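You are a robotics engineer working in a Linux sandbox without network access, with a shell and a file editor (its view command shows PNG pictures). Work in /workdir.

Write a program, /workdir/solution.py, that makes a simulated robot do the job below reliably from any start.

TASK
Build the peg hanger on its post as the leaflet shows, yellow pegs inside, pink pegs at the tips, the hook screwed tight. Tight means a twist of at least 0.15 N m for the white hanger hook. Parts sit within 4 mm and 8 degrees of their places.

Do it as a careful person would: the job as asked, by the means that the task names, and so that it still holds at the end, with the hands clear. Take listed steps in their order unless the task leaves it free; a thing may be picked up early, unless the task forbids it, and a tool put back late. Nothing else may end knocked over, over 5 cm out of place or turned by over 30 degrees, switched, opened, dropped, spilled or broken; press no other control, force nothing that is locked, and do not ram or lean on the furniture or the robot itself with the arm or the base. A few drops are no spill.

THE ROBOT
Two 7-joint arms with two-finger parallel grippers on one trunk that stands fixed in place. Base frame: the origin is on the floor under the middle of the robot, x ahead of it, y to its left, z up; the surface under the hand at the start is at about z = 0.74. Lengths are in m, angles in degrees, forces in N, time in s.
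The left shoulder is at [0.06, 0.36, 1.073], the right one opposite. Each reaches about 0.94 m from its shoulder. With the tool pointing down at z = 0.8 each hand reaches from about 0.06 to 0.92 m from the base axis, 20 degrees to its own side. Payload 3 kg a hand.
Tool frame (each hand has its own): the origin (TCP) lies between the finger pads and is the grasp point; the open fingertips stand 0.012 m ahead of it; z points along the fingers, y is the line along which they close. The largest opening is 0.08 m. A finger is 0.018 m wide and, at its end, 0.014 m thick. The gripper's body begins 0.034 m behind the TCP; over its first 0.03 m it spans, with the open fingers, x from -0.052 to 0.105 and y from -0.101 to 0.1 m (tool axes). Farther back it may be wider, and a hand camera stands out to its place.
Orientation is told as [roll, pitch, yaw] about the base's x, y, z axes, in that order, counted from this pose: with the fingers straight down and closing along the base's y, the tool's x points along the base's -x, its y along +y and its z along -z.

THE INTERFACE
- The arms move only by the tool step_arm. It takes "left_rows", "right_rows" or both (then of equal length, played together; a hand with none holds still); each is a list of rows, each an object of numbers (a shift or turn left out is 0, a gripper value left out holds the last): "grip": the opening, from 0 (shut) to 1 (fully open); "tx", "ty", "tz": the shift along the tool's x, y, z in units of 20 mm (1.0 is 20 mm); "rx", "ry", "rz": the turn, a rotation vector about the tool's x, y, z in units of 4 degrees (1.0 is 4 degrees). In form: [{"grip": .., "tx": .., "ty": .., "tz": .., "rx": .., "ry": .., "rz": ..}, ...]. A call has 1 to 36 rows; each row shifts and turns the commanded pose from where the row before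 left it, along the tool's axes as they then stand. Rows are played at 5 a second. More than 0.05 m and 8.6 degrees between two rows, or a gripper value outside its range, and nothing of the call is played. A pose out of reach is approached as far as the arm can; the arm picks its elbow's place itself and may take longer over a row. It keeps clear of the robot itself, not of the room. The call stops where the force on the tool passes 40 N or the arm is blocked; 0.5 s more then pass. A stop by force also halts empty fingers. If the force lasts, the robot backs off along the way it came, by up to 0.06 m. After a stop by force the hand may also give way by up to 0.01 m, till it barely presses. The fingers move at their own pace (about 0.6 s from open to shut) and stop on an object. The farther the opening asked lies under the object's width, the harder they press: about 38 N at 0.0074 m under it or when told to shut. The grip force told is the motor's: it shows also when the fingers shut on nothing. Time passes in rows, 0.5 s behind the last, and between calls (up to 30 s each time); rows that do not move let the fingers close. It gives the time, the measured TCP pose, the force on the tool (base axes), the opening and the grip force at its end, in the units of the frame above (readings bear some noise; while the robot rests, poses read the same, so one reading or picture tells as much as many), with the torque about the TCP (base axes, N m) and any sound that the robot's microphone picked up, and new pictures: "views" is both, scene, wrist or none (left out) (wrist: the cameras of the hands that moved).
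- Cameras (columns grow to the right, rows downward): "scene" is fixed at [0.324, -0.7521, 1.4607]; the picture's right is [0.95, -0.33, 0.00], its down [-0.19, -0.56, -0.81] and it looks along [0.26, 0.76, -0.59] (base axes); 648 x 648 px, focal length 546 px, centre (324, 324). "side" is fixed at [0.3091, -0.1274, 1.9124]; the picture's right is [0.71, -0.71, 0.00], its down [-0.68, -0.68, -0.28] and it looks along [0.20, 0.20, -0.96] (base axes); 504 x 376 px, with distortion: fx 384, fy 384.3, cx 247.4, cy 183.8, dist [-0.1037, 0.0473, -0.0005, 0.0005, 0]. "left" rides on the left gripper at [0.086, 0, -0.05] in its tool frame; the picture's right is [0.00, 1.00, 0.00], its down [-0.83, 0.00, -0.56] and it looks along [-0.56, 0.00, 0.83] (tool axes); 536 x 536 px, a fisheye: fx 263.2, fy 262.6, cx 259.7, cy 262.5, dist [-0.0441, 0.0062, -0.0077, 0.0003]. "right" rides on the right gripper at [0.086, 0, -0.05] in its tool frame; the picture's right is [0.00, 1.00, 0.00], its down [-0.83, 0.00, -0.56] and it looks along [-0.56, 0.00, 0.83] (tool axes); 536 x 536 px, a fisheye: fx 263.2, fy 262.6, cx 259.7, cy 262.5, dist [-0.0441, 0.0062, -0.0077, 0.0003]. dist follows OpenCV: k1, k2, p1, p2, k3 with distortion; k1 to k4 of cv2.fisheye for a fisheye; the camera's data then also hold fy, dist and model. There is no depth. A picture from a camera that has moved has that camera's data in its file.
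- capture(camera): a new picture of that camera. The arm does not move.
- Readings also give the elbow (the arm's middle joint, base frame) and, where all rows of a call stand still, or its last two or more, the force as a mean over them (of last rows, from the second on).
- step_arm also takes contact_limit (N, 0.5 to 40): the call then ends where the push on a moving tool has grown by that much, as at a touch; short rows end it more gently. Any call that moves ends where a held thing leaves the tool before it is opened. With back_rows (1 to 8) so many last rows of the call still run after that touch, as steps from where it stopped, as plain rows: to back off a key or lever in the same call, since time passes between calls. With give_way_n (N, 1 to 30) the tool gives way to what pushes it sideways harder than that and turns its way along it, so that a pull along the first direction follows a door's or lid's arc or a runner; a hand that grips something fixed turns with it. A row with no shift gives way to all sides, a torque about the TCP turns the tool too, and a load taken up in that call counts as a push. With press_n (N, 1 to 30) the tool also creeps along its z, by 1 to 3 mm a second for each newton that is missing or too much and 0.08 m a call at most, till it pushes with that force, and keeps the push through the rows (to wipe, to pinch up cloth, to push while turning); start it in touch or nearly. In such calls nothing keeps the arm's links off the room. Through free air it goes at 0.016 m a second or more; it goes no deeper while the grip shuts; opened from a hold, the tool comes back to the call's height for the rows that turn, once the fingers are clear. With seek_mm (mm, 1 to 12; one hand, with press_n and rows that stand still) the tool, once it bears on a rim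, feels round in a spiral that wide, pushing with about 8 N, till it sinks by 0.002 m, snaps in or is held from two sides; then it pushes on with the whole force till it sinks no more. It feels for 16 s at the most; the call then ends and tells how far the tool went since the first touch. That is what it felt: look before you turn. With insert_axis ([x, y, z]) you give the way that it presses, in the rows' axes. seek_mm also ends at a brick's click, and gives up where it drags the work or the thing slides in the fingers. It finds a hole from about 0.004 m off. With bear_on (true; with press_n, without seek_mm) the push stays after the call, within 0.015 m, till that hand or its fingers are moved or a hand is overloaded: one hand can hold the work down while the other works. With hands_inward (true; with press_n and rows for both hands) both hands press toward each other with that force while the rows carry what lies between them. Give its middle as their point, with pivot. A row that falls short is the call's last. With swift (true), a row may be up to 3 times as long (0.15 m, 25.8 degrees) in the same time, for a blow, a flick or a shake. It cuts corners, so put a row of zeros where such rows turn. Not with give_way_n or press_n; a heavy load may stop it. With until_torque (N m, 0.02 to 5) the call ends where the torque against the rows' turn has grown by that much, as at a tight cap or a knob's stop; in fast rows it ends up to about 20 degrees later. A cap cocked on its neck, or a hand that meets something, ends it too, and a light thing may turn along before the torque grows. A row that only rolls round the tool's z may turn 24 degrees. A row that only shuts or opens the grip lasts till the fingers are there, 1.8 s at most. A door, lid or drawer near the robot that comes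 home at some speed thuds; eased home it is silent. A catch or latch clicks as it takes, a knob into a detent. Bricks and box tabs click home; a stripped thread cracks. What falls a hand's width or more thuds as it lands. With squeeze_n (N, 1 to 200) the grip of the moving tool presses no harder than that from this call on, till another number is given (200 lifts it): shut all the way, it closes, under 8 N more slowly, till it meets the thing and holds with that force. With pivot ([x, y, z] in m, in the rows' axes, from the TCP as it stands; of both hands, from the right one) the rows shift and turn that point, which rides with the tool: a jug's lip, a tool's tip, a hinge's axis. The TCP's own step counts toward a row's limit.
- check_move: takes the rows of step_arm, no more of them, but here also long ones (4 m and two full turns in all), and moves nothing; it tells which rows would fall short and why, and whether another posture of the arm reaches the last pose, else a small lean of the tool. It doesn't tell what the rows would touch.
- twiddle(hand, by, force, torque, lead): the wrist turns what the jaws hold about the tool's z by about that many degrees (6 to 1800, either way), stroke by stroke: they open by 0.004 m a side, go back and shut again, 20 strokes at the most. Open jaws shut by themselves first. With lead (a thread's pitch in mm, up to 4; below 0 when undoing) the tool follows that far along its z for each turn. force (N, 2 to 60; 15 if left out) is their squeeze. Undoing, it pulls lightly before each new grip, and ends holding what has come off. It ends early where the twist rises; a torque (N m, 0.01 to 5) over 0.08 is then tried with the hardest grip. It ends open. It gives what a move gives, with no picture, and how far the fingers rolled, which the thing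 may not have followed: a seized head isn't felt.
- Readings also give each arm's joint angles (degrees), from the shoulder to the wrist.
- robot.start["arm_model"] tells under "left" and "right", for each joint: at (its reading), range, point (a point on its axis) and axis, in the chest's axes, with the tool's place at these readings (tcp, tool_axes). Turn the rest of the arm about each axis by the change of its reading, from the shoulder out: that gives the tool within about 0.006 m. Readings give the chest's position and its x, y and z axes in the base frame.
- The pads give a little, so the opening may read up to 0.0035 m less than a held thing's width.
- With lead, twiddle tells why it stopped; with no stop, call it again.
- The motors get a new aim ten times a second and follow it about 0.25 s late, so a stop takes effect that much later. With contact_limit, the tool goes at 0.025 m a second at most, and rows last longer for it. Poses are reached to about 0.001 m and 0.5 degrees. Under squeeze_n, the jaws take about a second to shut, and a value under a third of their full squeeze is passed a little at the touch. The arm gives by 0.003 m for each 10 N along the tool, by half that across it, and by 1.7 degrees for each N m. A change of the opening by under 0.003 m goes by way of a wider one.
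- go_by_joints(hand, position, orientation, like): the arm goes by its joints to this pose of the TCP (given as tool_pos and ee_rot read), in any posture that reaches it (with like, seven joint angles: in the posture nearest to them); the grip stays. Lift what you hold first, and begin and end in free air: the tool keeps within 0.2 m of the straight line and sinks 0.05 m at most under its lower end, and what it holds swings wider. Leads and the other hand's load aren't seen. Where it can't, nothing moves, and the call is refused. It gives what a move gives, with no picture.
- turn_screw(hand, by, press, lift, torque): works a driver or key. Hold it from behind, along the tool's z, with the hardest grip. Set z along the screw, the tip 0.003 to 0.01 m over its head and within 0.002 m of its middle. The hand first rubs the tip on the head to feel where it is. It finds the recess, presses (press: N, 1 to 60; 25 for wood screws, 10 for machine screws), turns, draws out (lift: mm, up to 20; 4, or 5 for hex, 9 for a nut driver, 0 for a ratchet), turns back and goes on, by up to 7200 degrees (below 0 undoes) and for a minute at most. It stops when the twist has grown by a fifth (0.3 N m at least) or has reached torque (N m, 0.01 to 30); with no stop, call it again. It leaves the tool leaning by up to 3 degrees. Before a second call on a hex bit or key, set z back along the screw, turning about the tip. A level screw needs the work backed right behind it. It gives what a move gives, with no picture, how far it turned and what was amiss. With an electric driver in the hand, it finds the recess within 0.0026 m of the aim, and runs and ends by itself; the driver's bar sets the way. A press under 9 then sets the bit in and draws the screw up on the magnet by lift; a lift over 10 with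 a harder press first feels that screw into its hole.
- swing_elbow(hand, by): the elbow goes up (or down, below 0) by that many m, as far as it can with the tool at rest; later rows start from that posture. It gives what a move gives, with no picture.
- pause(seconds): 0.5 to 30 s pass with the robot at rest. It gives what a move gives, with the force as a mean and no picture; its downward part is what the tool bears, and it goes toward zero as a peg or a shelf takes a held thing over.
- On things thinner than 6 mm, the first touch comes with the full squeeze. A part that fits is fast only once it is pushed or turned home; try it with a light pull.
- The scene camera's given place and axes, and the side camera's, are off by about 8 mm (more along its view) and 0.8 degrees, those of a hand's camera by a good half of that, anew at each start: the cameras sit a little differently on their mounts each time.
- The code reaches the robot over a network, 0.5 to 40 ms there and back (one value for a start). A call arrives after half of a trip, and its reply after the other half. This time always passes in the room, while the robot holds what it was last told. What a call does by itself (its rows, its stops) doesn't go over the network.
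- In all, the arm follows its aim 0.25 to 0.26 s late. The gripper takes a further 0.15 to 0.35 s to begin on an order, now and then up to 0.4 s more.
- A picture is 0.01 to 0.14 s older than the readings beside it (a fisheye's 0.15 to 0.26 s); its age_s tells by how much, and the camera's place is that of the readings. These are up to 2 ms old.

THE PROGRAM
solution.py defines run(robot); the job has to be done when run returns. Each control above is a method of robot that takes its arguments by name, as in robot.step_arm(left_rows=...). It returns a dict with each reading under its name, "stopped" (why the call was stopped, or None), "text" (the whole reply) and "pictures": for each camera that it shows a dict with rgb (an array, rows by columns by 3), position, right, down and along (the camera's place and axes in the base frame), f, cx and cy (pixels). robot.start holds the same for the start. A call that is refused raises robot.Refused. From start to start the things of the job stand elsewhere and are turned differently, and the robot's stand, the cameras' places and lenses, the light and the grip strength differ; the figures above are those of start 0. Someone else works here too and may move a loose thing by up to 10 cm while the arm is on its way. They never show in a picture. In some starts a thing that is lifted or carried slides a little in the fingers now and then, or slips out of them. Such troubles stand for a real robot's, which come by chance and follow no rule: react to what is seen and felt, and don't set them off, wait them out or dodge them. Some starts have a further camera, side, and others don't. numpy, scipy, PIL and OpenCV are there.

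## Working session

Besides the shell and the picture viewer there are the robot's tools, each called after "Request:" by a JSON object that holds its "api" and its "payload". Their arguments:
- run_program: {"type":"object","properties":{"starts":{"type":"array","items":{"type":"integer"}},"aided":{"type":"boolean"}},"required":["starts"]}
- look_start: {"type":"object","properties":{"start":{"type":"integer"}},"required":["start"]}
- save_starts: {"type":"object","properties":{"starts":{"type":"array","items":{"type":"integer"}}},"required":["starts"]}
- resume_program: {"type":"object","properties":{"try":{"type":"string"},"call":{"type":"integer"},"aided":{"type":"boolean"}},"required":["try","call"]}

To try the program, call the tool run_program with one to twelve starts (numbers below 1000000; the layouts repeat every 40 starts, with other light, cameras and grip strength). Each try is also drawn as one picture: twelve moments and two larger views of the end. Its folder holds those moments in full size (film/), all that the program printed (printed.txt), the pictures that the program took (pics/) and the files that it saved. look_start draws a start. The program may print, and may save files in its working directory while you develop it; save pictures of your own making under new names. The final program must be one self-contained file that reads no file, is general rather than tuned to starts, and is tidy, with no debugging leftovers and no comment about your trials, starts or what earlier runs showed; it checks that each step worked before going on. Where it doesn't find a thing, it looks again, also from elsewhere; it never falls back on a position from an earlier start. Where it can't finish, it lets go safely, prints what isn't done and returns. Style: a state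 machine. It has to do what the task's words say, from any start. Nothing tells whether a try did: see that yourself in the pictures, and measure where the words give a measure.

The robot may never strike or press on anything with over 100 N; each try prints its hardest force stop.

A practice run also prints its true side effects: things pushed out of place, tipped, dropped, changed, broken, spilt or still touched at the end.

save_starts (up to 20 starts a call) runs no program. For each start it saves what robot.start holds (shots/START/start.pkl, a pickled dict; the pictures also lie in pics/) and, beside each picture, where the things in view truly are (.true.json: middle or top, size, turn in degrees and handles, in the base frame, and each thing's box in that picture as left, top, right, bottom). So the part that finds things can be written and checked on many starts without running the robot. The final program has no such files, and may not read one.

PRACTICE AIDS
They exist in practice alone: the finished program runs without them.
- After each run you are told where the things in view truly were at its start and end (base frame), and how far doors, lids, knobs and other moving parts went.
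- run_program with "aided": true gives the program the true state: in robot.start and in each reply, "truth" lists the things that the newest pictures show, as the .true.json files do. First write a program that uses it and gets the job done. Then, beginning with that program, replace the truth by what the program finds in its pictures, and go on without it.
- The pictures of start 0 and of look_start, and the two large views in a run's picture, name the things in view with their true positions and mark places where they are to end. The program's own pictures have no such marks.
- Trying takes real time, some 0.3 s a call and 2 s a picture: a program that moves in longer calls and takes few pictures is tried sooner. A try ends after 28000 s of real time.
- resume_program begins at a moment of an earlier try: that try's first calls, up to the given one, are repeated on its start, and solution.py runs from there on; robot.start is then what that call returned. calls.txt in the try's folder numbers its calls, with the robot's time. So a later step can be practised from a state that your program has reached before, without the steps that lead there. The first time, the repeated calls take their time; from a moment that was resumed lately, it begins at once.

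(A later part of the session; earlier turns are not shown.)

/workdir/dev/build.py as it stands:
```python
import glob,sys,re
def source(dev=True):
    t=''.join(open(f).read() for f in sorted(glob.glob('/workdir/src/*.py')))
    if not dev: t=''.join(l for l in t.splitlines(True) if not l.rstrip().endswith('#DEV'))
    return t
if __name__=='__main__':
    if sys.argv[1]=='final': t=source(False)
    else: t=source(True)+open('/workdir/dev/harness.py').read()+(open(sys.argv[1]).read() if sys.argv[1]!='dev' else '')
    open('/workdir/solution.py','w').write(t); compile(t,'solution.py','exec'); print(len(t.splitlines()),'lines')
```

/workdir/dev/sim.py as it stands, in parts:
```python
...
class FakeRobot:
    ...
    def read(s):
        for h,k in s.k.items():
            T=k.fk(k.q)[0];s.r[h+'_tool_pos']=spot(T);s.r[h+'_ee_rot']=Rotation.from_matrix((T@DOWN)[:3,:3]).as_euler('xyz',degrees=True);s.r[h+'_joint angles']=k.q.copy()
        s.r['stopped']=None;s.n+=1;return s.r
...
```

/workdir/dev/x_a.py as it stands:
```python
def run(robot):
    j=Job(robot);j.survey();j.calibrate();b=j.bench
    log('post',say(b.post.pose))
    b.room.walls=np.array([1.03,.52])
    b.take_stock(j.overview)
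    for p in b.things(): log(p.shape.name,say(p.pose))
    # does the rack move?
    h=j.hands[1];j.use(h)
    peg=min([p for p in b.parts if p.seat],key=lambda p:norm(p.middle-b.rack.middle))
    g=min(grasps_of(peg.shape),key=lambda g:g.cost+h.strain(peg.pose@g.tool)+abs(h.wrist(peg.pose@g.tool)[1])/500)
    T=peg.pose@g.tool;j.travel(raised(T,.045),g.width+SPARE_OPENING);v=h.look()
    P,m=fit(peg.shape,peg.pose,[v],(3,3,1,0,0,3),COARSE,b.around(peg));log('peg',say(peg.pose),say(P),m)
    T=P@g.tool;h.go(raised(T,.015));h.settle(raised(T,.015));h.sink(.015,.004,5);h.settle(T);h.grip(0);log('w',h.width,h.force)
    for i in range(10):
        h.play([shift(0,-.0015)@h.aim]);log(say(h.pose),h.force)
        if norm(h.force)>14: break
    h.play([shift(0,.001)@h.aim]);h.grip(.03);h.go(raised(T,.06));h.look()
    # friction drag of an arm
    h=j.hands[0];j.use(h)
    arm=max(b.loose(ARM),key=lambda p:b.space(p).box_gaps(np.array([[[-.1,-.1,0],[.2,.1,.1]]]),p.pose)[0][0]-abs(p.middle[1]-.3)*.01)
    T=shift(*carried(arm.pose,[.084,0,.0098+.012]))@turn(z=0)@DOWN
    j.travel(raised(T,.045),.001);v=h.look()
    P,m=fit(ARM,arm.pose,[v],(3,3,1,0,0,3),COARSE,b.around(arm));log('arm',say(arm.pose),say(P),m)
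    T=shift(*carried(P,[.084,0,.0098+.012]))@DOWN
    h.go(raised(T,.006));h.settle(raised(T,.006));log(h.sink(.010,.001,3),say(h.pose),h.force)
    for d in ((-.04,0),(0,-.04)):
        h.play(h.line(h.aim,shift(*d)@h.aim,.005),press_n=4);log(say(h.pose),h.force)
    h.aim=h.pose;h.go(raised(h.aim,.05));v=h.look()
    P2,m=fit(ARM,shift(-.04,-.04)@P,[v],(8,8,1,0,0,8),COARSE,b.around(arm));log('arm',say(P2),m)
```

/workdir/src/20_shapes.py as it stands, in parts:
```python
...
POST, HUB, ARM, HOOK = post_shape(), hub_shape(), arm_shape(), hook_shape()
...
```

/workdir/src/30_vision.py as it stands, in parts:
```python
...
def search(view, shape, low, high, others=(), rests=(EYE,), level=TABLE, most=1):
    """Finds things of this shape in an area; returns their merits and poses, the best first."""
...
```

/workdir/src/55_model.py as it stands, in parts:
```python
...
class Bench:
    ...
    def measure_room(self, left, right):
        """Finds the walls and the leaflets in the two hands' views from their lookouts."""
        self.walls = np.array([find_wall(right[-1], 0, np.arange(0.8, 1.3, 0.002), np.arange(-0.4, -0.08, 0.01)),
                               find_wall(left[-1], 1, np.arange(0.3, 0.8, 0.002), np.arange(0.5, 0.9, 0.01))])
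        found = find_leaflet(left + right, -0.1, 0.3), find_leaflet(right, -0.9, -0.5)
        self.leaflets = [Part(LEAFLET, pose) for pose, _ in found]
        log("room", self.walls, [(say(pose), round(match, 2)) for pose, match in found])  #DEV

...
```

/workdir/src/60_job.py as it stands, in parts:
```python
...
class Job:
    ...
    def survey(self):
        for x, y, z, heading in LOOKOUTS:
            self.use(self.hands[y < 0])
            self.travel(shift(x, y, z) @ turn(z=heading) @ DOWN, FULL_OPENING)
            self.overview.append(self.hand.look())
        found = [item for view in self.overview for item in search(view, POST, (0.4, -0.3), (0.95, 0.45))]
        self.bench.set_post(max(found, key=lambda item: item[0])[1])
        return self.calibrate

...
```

View /workdir/start0/pics/000_scene.png

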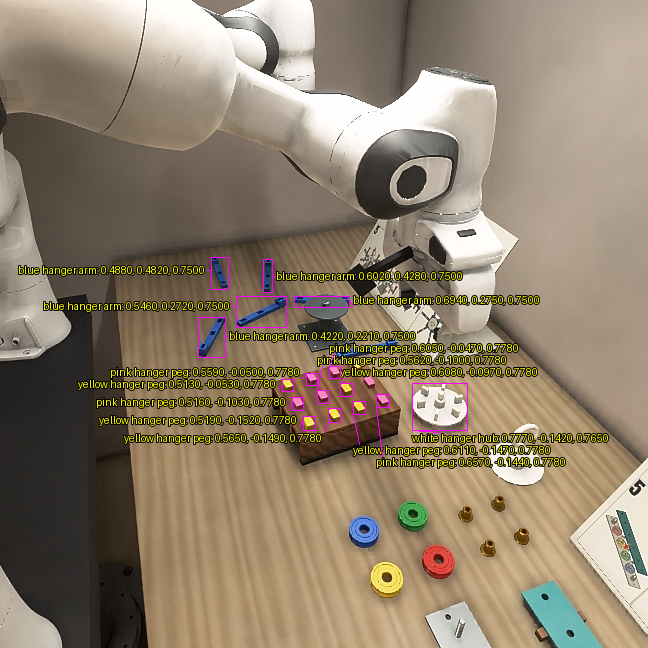

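```bash
cd /workdir; cat dev/sim.py dev/simall.sh dev/why.py; ls runs shots | head -60; ls shots/5/pics
```

```text
from ik import *
import sys,os
L=pickle.load(open('/workdir/dev/layouts.pkl','rb'))
SH={'hub':HUB,'arm':ARM,'hook':HOOK}
class FakeRobot:
    class Refused(Exception): pass
    def __init__(s,start):
        s.start=s.r=dict(start);s.k={h:Kin(start,h) for h in('left','right')};s.aim={h:s.k[h].fk(s.k[h].q)[0] for h in s.k};s.stat={h:[] for h in s.k};s.n=0;s.sw=0;s.dev=0
    def read(s):
        for h,k in s.k.items():
            T=k.fk(k.q)[0];s.r[h+'_tool_pos']=spot(T);s.r[h+'_ee_rot']=Rotation.from_matrix((T@DOWN)[:3,:3]).as_euler('xyz',degrees=True);s.r[h+'_joint angles']=k.q.copy()
        s.r['stopped']=None;s.n+=1;return s.r
    def note(s,h): k=s.k[h];s.stat[h].append([k.elbow()[1],abs(k.swivel()),abs(k.q[0]),np.delete(np.minimum(k.q-k.rng[:,0],k.rng[:,1]-k.q),3).min(),apart(k.fk(k.q)[0],s.aim[h])[0]])
    def step_arm(s,**a):
        for h in s.k:
            for r in a.get(h+'_rows',()):
                v=np.array([r.get(x,0) for x in ROW_KEYS]);A=s.aim[h];s.aim[h]=A@shift(*v[:3]*.02)@turn(*v[3:]*4)
                s.k[h].goto(A@shift(*v[:3]*.01)@turn(*v[3:]*2));s.k[h].goto(s.aim[h]);s.note(h)
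                if 'grip' in r: s.r[h+'_gripper_width']=max(.01,r['grip']*.08)
        return s.read()
    def go_by_joints(s,hand,position,orientation,like):
        k=s.k[hand];q0=k.q;k.q=np.array(like);k.goto(s.aim[hand]);s.sw+=1;s.dev=max(s.dev,apart(k.fk((q0+k.q)/2)[0],s.aim[hand])[0]);s.note(hand);return s.read()
    def report(s,wall):
        o=''
        for h,v in s.stat.items():
            v=np.array(v or [[0]*5]);o+=f' |{h[0]}'+(f' wall {(wall-v[:,0].max())*1e3:.0f}' if h=='left' else '')+f' sw {v[:,1].max():.0f} q1 {v[:,2].max():.0f} marg {v[:,3].min():.0f} err {v[:,4].max()*1e3:.0f}'
        return o+f' | swings {s.sw} dev {s.dev*1e3:.0f} calls {s.n}'
def make(k,L=L):
    s=pickle.load(open(f'/workdir/shots/{k%20}/start.pkl','rb'));rig=Rig(FakeRobot(s))
    hands=[Hand(rig,h) for h in('left','right')];b=Bench();b.walls=L[k]['walls'];b.leaflets=[Part(LEAFLET,P) for P in L[k]['leaflets']]
    for n,P in L[k]['parts']:
        if n=='post': b.set_post(P)
        elif n=='rack': b.set_rack(P if abs(yaw_of(P))<90 else P@turn(z=180))
        else: b.parts.append(Part(SH[n],P))
    for h,c in zip(b.holes,'YPYYPPYYPPPY'): b.parts.append(Part(PEGS['yellow' if c=='Y' else 'pink'],h.pose,h))
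    return b,hands
def sim(k,L=L,routes=True):
    b,hands=make(k,L);pl=Planner(b,hands);out=[];t=time.time();paths={h.side:[('start',[h.aim])] for h in hands}
    for n in range(34):
        sh=b.next_shape()
        if sh is None: break
        m=pl.next_move(sh)
        if not m: out.append('STUCK '+sh.name+str([(p.middle*1000).round() for p in b.loose(sh)][:3]));break
        h=m.hand;tool=m.part.pose@m.grasp.tool;final=m.seat in b.seats[m.part.shape];note=''
        def go(h,T,op,tag):
            try: h.travel(b.space(h.load),T,op);r=''
            except Setback as e:
                r='!'+tag+str(e)[:6];pickle.dump((h.aim,T,op,h.side,h.hold,h.load and h.load.shape.name,[(p.shape.name,p.pose) for p in b.things(h.load)],b.walls),open(f'/tmp/fail{k}.pkl','wb'));h.play(h.line(h.aim,T))
            return r
        def put(T): h.play(h.line(h.aim,T))
        for o in hands:
            if o is not h and o.active and routes: note+=go(o,PARKS[o.side],.03,'p')
            o.active=o is h
        if routes:
            note+=go(h,raised(tool,.045),m.grasp.width+SPARE_OPENING,'a');put(tool)
            put(raised(tool,(m.part.seat.depth if m.part.seat else 0)+.015));h.load,h.hold=m.part,inverse(m.grasp.tool)
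            note+=go(h,raised(m.goal@m.grasp.tool,m.seat.depth+.022),m.grasp.width,'c');h.load=None;put(m.goal@m.grasp.tool);put(raised(m.goal@m.grasp.tool,.045))
        m.part.pose=m.goal@shift(z=-.0095*(sh is HOOK and final));b.put(m.part,m.seat)
        tilt=round(lean_of(m.grasp.tool@DOWN))
        out.append(('' if final else 'RELAY:')+h.side[0].upper()+m.part.shape.name[0]+(f'/{tilt}' if tilt else '')+('w' if m.grasp.width>.02 or m.grasp.width<.007 else '')+(f'({m.cost:.0f})' if m.cost>5 else '')+note)
    print(k,' '.join(out),f'{time.time()-t:.0f}s','\n    ',hands[0].rig.robot.report(b.walls[1]),flush=True)
if __name__=='__main__':
    for k in map(int,sys.argv[1:]): sim(k)
export OMP_NUM_THREADS=1 OPENBLAS_NUM_THREADS=1
cd /workdir/dev
python sim.py 0 1 2 3 4 5 6 7 8 9 > s1.txt 2>&1 &
python sim.py 10 11 12 13 14 15 16 17 18 19 > s2.txt 2>&1; wait; cat s1.txt s2.txt
from sim import *
import sim as S
def blockers(b,but,hand,tool,op):
    out=[]
    for name,sp in [(t.shape.name,Space(np.array([9,9.]),[t])) for t in b.things(but)]+[('room',Space(b.walls,[]))]:
        worst=None
        for hgt in (0,.02,.05,.08):
            T=raised(tool,hgt);g,low=sp.box_gaps(hand_boxes(round(op/MM)),T);f,bd=sp.hand_gaps(hand,T,op)
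            if f<.0005 or bd<.003:
                worst=f'{name}@{int(hgt*1e3)}:box{np.flatnonzero(g<np.r_[[.003]*7,[.0005]*6]).tolist()}';break
        if worst: out.append(worst)
    return out
def why(b,hands,part,pose,n=8):
    rows=[]
    for h in hands:
        for g in grasps_of(part.shape):
            T=pose@g.tool
            if max(h.strain(raised(T,z)) for z in(0,.08))<np.inf:
                bl=blockers(b,part,h,T,g.width+SPARE_OPENING);rows.append((len(bl),g.cost,h.side,(spot(g.tool)*1e3).round().tolist(),round(yaw_of(g.tool@DOWN)),(T[:3,2]).round(2).tolist(),bl))
    print('  ',part.shape.name,say(pose),len(rows))
    for r in sorted(rows,key=lambda r:r[:2])[:n]: print('     ',*r[2:])
if __name__=='__main__':
  for k in map(int,sys.argv[1:]):
    keep={};mk=S.make
    def make2(k,L): keep['x']=mk(k,L);return keep['x']
    S.make=make2;S.sim(k,routes=False);S.make=mk;b,hands=keep['x'];sh=b.next_shape()
    if sh is None: continue
    print('  post',say(b.post.pose),b.walls)
    p=b.loose(sh)[0];why(b,hands,p,p.pose,6)
    if sh in PEGS.values():
        for s in b.vacant(b.seats[sh]): why(b,hands,p,s.pose,6)
runs:
002_start1
003_start0
004_start0
005_start0
006_start0
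007_start0
008_start0
009_start1
009_start14
009_start5
010_start13
010_start5
011_start0
012_start0

shots:
0
1
10
11
12
13
14
15
16
17
18
19
2
3
4
5
6
7
8
9
000_left.json
000_left.png
000_left.true.json
000_right.json
000_right.png
000_right.true.json
000_scene.json
000_scene.png
000_scene.true.json
000_side.json
000_side.png
000_side.true.json
```

```bash
cd /workdir; python - <<'E'
import re
p='src/60_job.py';t=open(p).read()
t=t.replace("""        found = [item for view in self.overview for item in search(view, POST""","""        self.bench.measure_room(self.overview[:2], self.overview[2:])
        found = [item for view in self.overview for item in search(view, POST""")
open(p,'w').write(t)
p='dev/x_a.py';t=open(p).read()
t=t.replace("    b.room.walls=np.array([1.03,.52])\n","")
open(p,'w').write(t)
E
python dev/build.py dev/x_a.py
```

```text
1360 lines
```

Request:
{"api": "run_program", "payload": {"starts": [5,13]}}

```text
start 5: the program ran to its end; ended at 132 s after 93 calls; force stops 1, the hardest at 40 N; side effects: none; picture: runs/013_start5/film.png
truly, at the start (base frame, m): white hanger hub middle [0.943, -0.271, 0.765], turned 91.0 degrees; blue hanger arm middle [0.625, 0.216, 0.75], turned 85.0 degrees; yellow hanger peg middle [0.506, -0.1, 0.778], turned -89.0 degrees; pink hanger peg middle [0.507, -0.15, 0.778], turned -89.0 degrees; blue hanger arm middle [0.53, 0.375, 0.75], turned 75.0 degrees; yellow hanger peg middle [0.554, -0.199, 0.778], turned -89.0 degrees; pink hanger peg middle [0.552, -0.099, 0.778], turned -89.0 degrees; blue hanger arm middle [0.66, 0.408, 0.75], turned -107.0 degrees; yellow hanger peg middle [0.508, -0.2, 0.778], turned -89.0 degrees; pink hanger peg middle [0.553, -0.149, 0.778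], turned -89.0 degrees; blue hanger arm middle [0.89, 0.368, 0.75], turned 67.0 degrees; yellow hanger peg middle [0.599, -0.149, 0.778], turned -89.0 degrees; pink hanger peg middle [0.598, -0.099, 0.778], turned -89.0 degrees; blue hanger arm middle [0.362, 0.153, 0.75], turned 105.0 degrees; yellow hanger peg middle [0.6, -0.199, 0.778], turned -89.0 degrees; pink hanger peg middle [0.646, -0.198, 0.778], turned -89.0 degrees
truly, at the end (base frame, m): white hanger hub middle [0.943, -0.271, 0.765], turned 91.0 degrees; blue hanger arm middle [0.625, 0.216, 0.75], turned 85.0 degrees; yellow hanger peg middle [0.504, -0.115, 0.778], turned -87.0 degrees; pink hanger peg middle [0.507, -0.165, 0.778], turned -87.0 degrees; blue hanger arm middle [0.53, 0.375, 0.75], turned 75.0 degrees; yellow hanger peg middle [0.555, -0.213, 0.778], turned -87.0 degrees; pink hanger peg middle [0.55, -0.113, 0.778], turned -87.0 degrees; blue hanger arm middle [0.66, 0.408, 0.75], turned -107.0 degrees; yellow hanger peg middle [0.51, -0.215, 0.778], turned -87.0 degrees; pink hanger peg middle [0.553, -0.165, 0.778], turned -89.0 degrees; blue hanger arm middle [0.89, 0.368, 0.75], turned 67.0 degrees; yellow hanger peg middle [0.598, -0.16, 0.778], turned -86.0 degrees; pink hanger peg middle [0.595, -0.11, 0.778], turned -87.0 degrees; blue hanger arm middle [0.328, 0.137, 0.75], turned 106.0 degrees; yellow hanger peg middle [0.601, -0.21, 0.778], turned -87.0 degrees; pink hanger peg middle [0.646, -0.207, 0.778], turned -87.0 degrees

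start 13: the program ran to its end; ended at 136 s after 98 calls; force stops 0; side effects: none; picture: runs/013_start13/film.png
truly, at the start (base frame, m): white hanger hub middle [0.495, 0.016, 0.765], turned 23.0 degrees; blue hanger arm middle [0.5, 0.182, 0.75], turned -96.0 degrees; yellow hanger peg middle [0.622, -0.155, 0.778], turned -100.0 degrees; pink hanger peg middle [0.613, -0.205, 0.778], turned -100.0 degrees; blue hanger arm middle [0.673, 0.287, 0.75], turned -127.0 degrees; yellow hanger peg middle [0.65, -0.262, 0.778], turned -100.0 degrees; pink hanger peg middle [0.667, -0.163, 0.778], turned -100.0 degrees; blue hanger arm middle [0.711, 0.198, 0.75], turned 7.0 degrees; yellow hanger peg middle [0.604, -0.254, 0.778], turned -100.0 degrees; pink hanger peg middle [0.658, -0.213, 0.778], turned -100.0 degrees; blue hanger arm middle [0.803, 0.088, 0.75], turned -105.0 degrees; yellow hanger peg middle [0.704, -0.221, 0.778], turned -100.0 degrees; pink hanger peg middle [0.713, -0.172, 0.778], turned -100.0 degrees; blue hanger arm middle [0.741, 0.487, 0.75], turned 73.0 degrees; yellow hanger peg middle [0.695, -0.27, 0.778], turned -100.0 degrees; pink hanger peg middle [0.74, -0.278, 0.778], turned -100.0 degrees
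truly, at the end (base frame, m): white hanger hub middle [0.495, 0.016, 0.765], turned 23.0 degrees; blue hanger arm middle [0.5, 0.182, 0.75], turned -96.0 degrees; yellow hanger peg middle [0.625, -0.164, 0.778], turned -102.0 degrees; pink hanger peg middle [0.615, -0.213, 0.778], turned -102.0 degrees; blue hanger arm middle [0.636, 0.257, 0.75], turned -127.0 degrees; yellow hanger peg middle [0.648, -0.271, 0.778], turned -102.0 degrees; pink hanger peg middle [0.669, -0.174, 0.778], turned -102.0 degrees; blue hanger arm middle [0.711, 0.198, 0.75], turned 7.0 degrees; yellow hanger peg middle [0.604, -0.262, 0.778], turned -102.0 degrees; pink hanger peg middle [0.659, -0.223, 0.778], turned -103.0 degrees; blue hanger arm middle [0.803, 0.088, 0.75], turned -105.0 degrees; yellow hanger peg middle [0.704, -0.234, 0.778], turned -100.0 degrees; pink hanger peg middle [0.714, -0.183, 0.778], turned -102.0 degrees; blue hanger arm middle [0.741, 0.487, 0.75], turned 73.0 degrees; yellow hanger peg middle [0.693, -0.281, 0.778], turned -102.0 degrees; blue hanger arm middle [0.574, 0.208, 0.75], turned -105.0 degrees
```

```bash
cd /workdir; cat runs/013_start5/log.txt; cat runs/013_start13/log.txt
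```

```text
[  17.6 c14 v4] room [1.04  0.528] [('[791.1  52.2 737.4] [-8.1  0.   0. ]', np.float64(0.51)), ('[ 830.9 -741.1  736.9] [0.8 0.  0. ]', np.float64(0.91))]
[  37.2 c27 v8] swing right 4 1.03 0.32
[  43.0 c32 v9] calib right 5 [-1.47  0.88 -8.11  0.33  0.    0.11 -1.37  4.52 -0.   -0.   -0.    0.  ] [-1.35 -1.15 -7.59 -0.18 -0.09  0.3  -0.93  4.55 -0.   -0.    0.   -0.56] 0.76
[  65.0 c45 v13] swing left 5 1.2 0.26
[  73.3 c51 v14] calib left 5 [  5.2    0.49 -10.8    0.25   0.35   0.08  -0.27  -0.29  -0.     0.
  -0.     0.  ] [  4.54  -0.42 -10.59   0.02   0.59  -0.08   0.19  -0.1   -0.     0.
   0.     0.3 ] 0.76
[  73.3 c51 v14] post [660.3  50.  740. ] [ 0.4  0.  -0. ]
[  73.3 c51 v14] post [660.3  50.  740. ] [ 0.4  0.  -0. ]
[  73.3 c51 v14] rack [ 576.2 -148.6  740. ] [1.1 0.  0. ]
[  73.3 c51 v14] leaflet [791.1  52.2 737.4] [-8.1  0.   0. ]
[  73.3 c51 v14] leaflet [ 830.9 -741.1  736.9] [0.8 0.  0. ]
[  73.3 c51 v14] yellow peg [ 508.  -199.9  803. ] [91.1  0.   0. ]
[  73.3 c51 v14] pink peg [ 507.1 -149.9  803. ] [91.1  0.   0. ]
[  73.3 c51 v14] yellow peg [506.2 -99.9 803. ] [91.1  0.   0. ]
[  73.3 c51 v14] yellow peg [ 554.1 -199.   803. ] [91.1  0.   0. ]
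[  73.3 c51 v14] pink peg [ 553.2 -149.   803. ] [91.1  0.   0. ]
[  73.3 c51 v14] pink peg [552.2 -99.1 803. ] [91.1  0.   0. ]
[  73.3 c51 v14] yellow peg [ 600.2 -198.2  803. ] [91.1  0.   0. ]
[  73.3 c51 v14] yellow peg [ 599.3 -148.2  803. ] [91.1  0.   0. ]
[  73.3 c51 v14] pink peg [598.3 -98.2 803. ] [91.1  0.   0. ]
[  73.3 c51 v14] pink peg [ 646.3 -197.3  803. ] [91.1  0.   0. ]
[  73.3 c51 v14] pink peg [ 645.4 -147.3  803. ] [91.1  0.   0. ]
[  73.3 c51 v14] yellow peg [644.4 -97.3 803. ] [91.1  0.   0. ]
[  73.3 c51 v14] hub [ 943.9 -271.1  740. ] [31.6  0.   0. ]
[  73.3 c51 v14] hook [ 717.6 -301.6  740. ] [89.8  0.   0. ]
[  73.3 c51 v14] arm [620.6 162.  740. ] [85.3  0.   0. ]
[  73.3 c51 v14] arm [515.1 320.3 740. ] [75.4  0.   0. ]
[  73.3 c51 v14] arm [376.1  99.9 740. ] [105.2   0.    0. ]
[  73.3 c51 v14] arm [676.  461.5 740. ] [-107.    0.    0.]
[  73.3 c51 v14] arm [867.8 316.9 740. ] [67.5  0.   0. ]
[  73.3 c51 v14] arm [579.  144.3 740. ] [139.   0.   0.]
[  94.1 c55 v15] peg [ 553.2 -149.   803. ] [91.1  0.   0. ] [ 553.3 -149.2  802.2] [91.4  0.   0. ] 0.8225806451612904
[ 100.2 c62 v15] w 0.0133 [-0.6 -0.5 -0.2]
[ 100.9 c63 v15] [ 553.9 -150.8  815.3] [-8.850e+01  1.000e-01  1.796e+02] [ 0.1  1.9 -0.4]
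[ 101.7 c64 v15] [ 553.4 -151.8  815.8] [-8.850e+01  1.000e-01  1.796e+02] [ 0.8  2.4 -0.3]
[ 102.4 c65 v15] [ 553.6 -153.1  815.2] [-8.850e+01  1.000e-01  1.796e+02] [-0.5  3.2  1. ]
[ 103.1 c66 v15] [ 553.1 -154.9  815.8] [-8.860e+01  1.000e-01  1.796e+02] [0.2 2.1 0.1]
[ 103.8 c67 v15] [ 552.8 -157.3  816.3] [-8.860e+01  1.000e-01  1.796e+02] [-0.3  3.3  0.3]
[ 104.5 c68 v15] [ 552.8 -157.6  816.4] [-8.860e+01  1.000e-01  1.796e+02] [-0.8  2.6 -0.2]
[ 105.2 c69 v15] [ 553.3 -159.   815.7] [-8.860e+01  1.000e-01  1.796e+02] [0.8 2.5 0.6]
[ 106.0 c70 v15] [ 553.6 -160.6  816. ] [-8.850e+01  1.000e-01  1.796e+02] [0.  3.4 0.9]
[ 106.7 c71 v15] [ 553.3 -163.   815.1] [-8.850e+01  1.000e-01  1.796e+02] [-0.2  4.   0.8]
[ 107.4 c72 v15] [ 552.3 -164.8  814.9] [-8.850e+01  1.000e-01  1.796e+02] [0.2 3.8 0.4]
[ 114.4 c78 v16] swing left 2 1.02 0.36
[ 121.0 c83 v17] arm [376.1  99.9 740. ] [105.2   0.    0. ] [376.8  99.4 739.9] [105.5   0.    0. ] 0.9237668161434978
[ 126.1 c88 v17]   STOPPED stopped in row 8 (left hand): the force on the tool changed by as much as was asked; the commanded pose now lies on the row's line, as far along as the tool got
[ 126.1 c88 v17] True [355.3 181.8 762.5] [-179.9    0.3 -179.8] [ 0.3 -1.1  0.1]
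[ 128.2 c89 v17] [315.4 181.9 762.3] [-179.9    0.3 -179.8] [0.6 0.9 4. ]
[ 130.0 c90 v17]   STOPPED stopped in row 7 (left hand): the force on the tool passed its limit at 40 N (the readings are from after the stop); the commanded pose is now the measured one
[ 130.0 c90 v17] [315.1 156.6 762.5] [-179.9    0.2 -180. ] [ 0.5 -1.3  1.1]
[ 132.1 c93 v18] arm [337.2  60.9 739.7] [106.3   0.    0. ] 0.2170212765957447
[  16.9 c14 v4] room [1.082 0.604] [('[855.8 140.4 735.5] [-0.  0.  0.]', np.float64(0.69)), ('[ 866.3 -706.8  742.7] [-0.2  0.   0. ]', np.float64(0.77))]
[  35.8 c27 v8] swing right 4 1.08 0.37
[  41.7 c32 v9] calib right 5 [ 3.68  3.68  4.15  0.19  0.23  0.08  5.22  6.15 -0.   -0.    0.    0.  ] [ 2.77  0.65  4.69 -0.58  0.49  0.01  5.61  6.65 -0.   -0.    0.    0.43] 0.74
[  63.7 c45 v13] swing left 5 1.19 0.25
[  72.1 c51 v14] calib left 5 [-6.7   1.42  1.24  0.24 -0.16 -0.09 -0.26  0.14 -0.   -0.   -0.    0.  ] [-6.11  1.    1.81  0.11 -0.29 -0.31  0.03  0.12 -0.    0.    0.    0.37] 0.77
[  72.1 c51 v14] post [710.1  99.8 740. ] [ 0.3  0.  -0. ]
[  72.1 c51 v14] post [710.1  99.8 740. ] [ 0.3  0.  -0. ]
[  72.1 c51 v14] rack [ 680.8 -217.4  740. ] [169.8   0.    0. ]
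[  72.1 c51 v14] leaflet [855.8 140.4 735.5] [-0.  0.  0.]
[  72.1 c51 v14] leaflet [ 866.3 -706.8  742.7] [-0.2  0.   0. ]
[  72.1 c51 v14] yellow peg [ 757.7 -180.4  803. ] [-100.2    0.     0. ]
[  72.1 c51 v14] pink peg [ 748.9 -229.6  803. ] [-100.2    0.     0. ]
[  72.1 c51 v14] pink peg [ 740.  -278.8  803. ] [-100.2    0.     0. ]
[  72.1 c51 v14] pink peg [ 712.3 -172.3  803. ] [-100.2    0.     0. ]
[  72.1 c51 v14] yellow peg [ 703.5 -221.5  803. ] [-100.2    0.     0. ]
[  72.1 c51 v14] yellow peg [ 694.6 -270.7  803. ] [-100.2    0.     0. ]
[  72.1 c51 v14] pink peg [ 667.  -164.1  803. ] [-100.2    0.     0. ]
[  72.1 c51 v14] pink peg [ 658.1 -213.3  803. ] [-100.2    0.     0. ]
[  72.1 c51 v14] yellow peg [ 649.3 -262.6  803. ] [-100.2    0.     0. ]
[  72.1 c51 v14] yellow peg [ 621.6 -156.   803. ] [-100.2    0.     0. ]
[  72.1 c51 v14] pink peg [ 612.7 -205.2  803. ] [-100.2    0.     0. ]
[  72.1 c51 v14] yellow peg [ 603.9 -254.4  803. ] [-100.2    0.     0. ]
[  72.1 c51 v14] hub [495.4  15.6 740. ] [22.8  0.   0. ]
[  72.1 c51 v14] hook [ 912.8 -203.6  740. ] [-24.4   0.    0. ]
[  72.1 c51 v14] arm [506.6 235.9 740. ] [-96.   0.   0.]
[  72.1 c51 v14] arm [591.9 260.4 740. ] [-106.8    0.     0. ]
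[  72.1 c51 v14] arm [725.2 433.3 740. ] [73.  0.  0.]
[  72.1 c51 v14] arm [706.4 330.4 740. ] [-127.    0.    0.]
[  72.1 c51 v14] arm [817.8 141.1 740. ] [-105.    0.    0.]
[  72.1 c51 v14] arm [656.8 191.4 740. ] [6.5 0.  0. ]
[  93.8 c55 v15] peg [ 703.5 -221.5  803. ] [-100.2    0.     0. ] [ 703.9 -220.1  802.2] [-100.2    0.     0. ] 0.7903225806451613
[ 103.7 c67 v15] w 0.013 [ 0.1 -0.2 -0.4]
[ 104.4 c68 v15] [ 703.6 -221.4  815.2] [-100.3    0.  -179.9] [ 0.  -0.4 -0.2]
[ 105.1 c69 v15] [ 703.4 -221.7  815.4] [-1.003e+02  1.000e-01 -1.799e+02] [ 0.3  2.5 -0.6]
[ 105.8 c70 v15] [ 703.7 -223.4  815.5] [-1.003e+02  1.000e-01 -1.799e+02] [0.  3.3 0.2]
[ 106.5 c71 v15] [ 703.9 -224.9  815.1] [-1.003e+02  1.000e-01 -1.799e+02] [0.4 3.8 0.8]
[ 107.3 c72 v15] [ 703.6 -226.8  815.8] [-1.003e+02  1.000e-01 -1.799e+02] [1.  4.2 1.8]
[ 108.0 c73 v15] [ 704.1 -227.9  815.2] [-100.3    0.  -179.9] [-0.2  3.5  0.9]
[ 108.7 c74 v15] [ 704.3 -229.6  815.3] [-1.003e+02  1.000e-01 -1.799e+02] [-0.3  3.5  0.4]
[ 109.4 c75 v15] [ 704.2 -231.4  815.6] [-1.003e+02  1.000e-01 -1.799e+02] [0.8 2.9 0.6]
[ 110.1 c76 v15] [ 704.3 -233.1  815.1] [-1.003e+02  1.000e-01 -1.799e+02] [-0.5  2.7  0.7]
[ 110.8 c77 v15] [ 704.1 -234.4  815.4] [-1.003e+02  1.000e-01 -1.799e+02] [0.9 2.2 0.3]
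[ 123.0 c86 v17] arm [706.4 330.4 740. ] [-127.    0.    0.] [706. 332. 740.] [-126.9    0.     0. ] 0.9446808510638298
[ 129.5 c93 v17]   STOPPED stopped in row 8 (left hand): the force on the tool changed by as much as was asked; the commanded pose now lies on the row's line, as far along as the tool got
[ 129.5 c93 v17] True [655.5 265.4 762.2] [ 179.7    0.2 -179.9] [-0.6  0.7 -0.6]
[ 131.6 c94 v17] [617.  264.7 762.3] [ 179.8    0.4 -179.8] [1.1 0.6 3.7]
[ 133.7 c95 v17] [616.4 225.4 762.1] [179.8   0.2 180. ] [0.8 1.2 5.2]
[ 135.7 c98 v18] arm [667.8 292.3 739.8] [-129.    0.    0.] 0.2608695652173913
```

View /workdir/runs/013_start5/film.png

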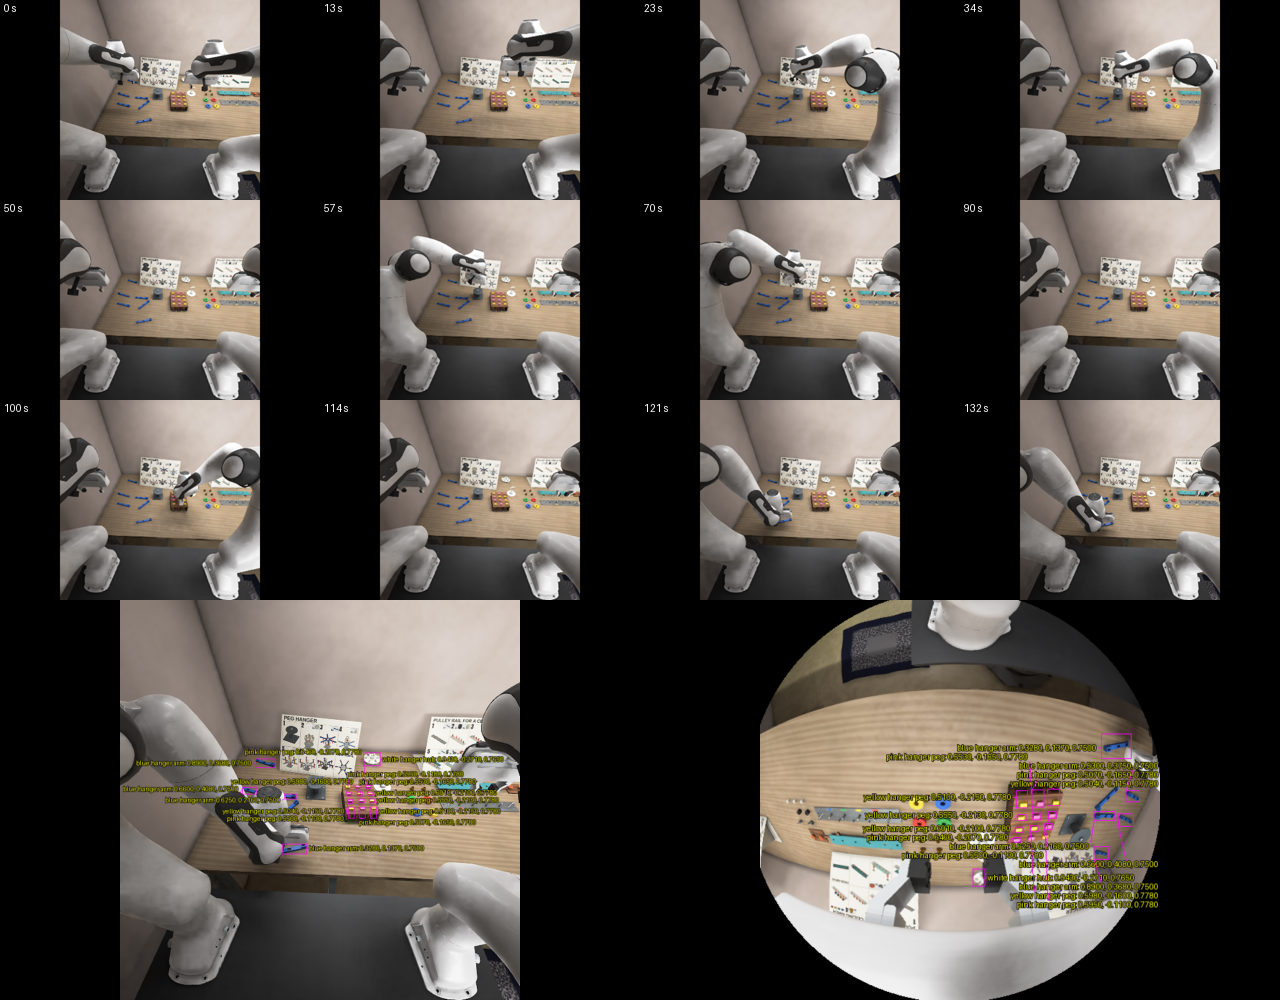

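```bash
cd /workdir; cat runs/013_start5/calls.txt | sed -n '1,8p;86,93p' | cut -c1-220; ls runs/013_start5 | head -40; ls -la --time-style=full-iso runs/013_start5/view_001.pkl runs/013_start5/log.txt runs/013_start13/view_001.pkl runs/013_start13/log.txt
```

```text
1 2.0 s step_arm
2 3.2 s step_arm
3 4.2 s pause
4 4.2 s capture
5 5.8 s step_arm
6 6.9 s pause
7 6.9 s capture
8 10.3 s step_arm
86 123.3 s step_arm
87 124.0 s step_arm
88 126.1 s step_arm
89 128.2 s step_arm
90 130.0 s step_arm
91 131.1 s step_arm
92 132.1 s pause
93 132.1 s capture
calls.txt
film
film.png
log.txt
pics
printed.txt
solution.py
view_001.pkl
view_002.pkl
view_003.pkl
view_004.pkl
view_005.pkl
view_006.pkl
view_007.pkl
view_008.pkl
view_009.pkl
view_010.pkl
view_011.pkl
view_012.pkl
view_013.pkl
view_014.pkl
view_015.pkl
view_016.pkl
view_017.pkl
view_018.pkl
-rw-r--r-- 1 agent agent   3932 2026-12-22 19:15:33.567315846 +0000 runs/013_start13/log.txt
-rw-r--r-- 1 agent agent 359810 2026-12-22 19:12:28.175324172 +0000 runs/013_start13/view_001.pkl
-rw-r--r-- 1 agent agent   4112 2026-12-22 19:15:21.131316405 +0000 runs/013_start5/log.txt
-rw-r--r-- 1 agent agent 344304 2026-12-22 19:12:27.540727493 +0000 runs/013_start5/view_001.pkl
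```

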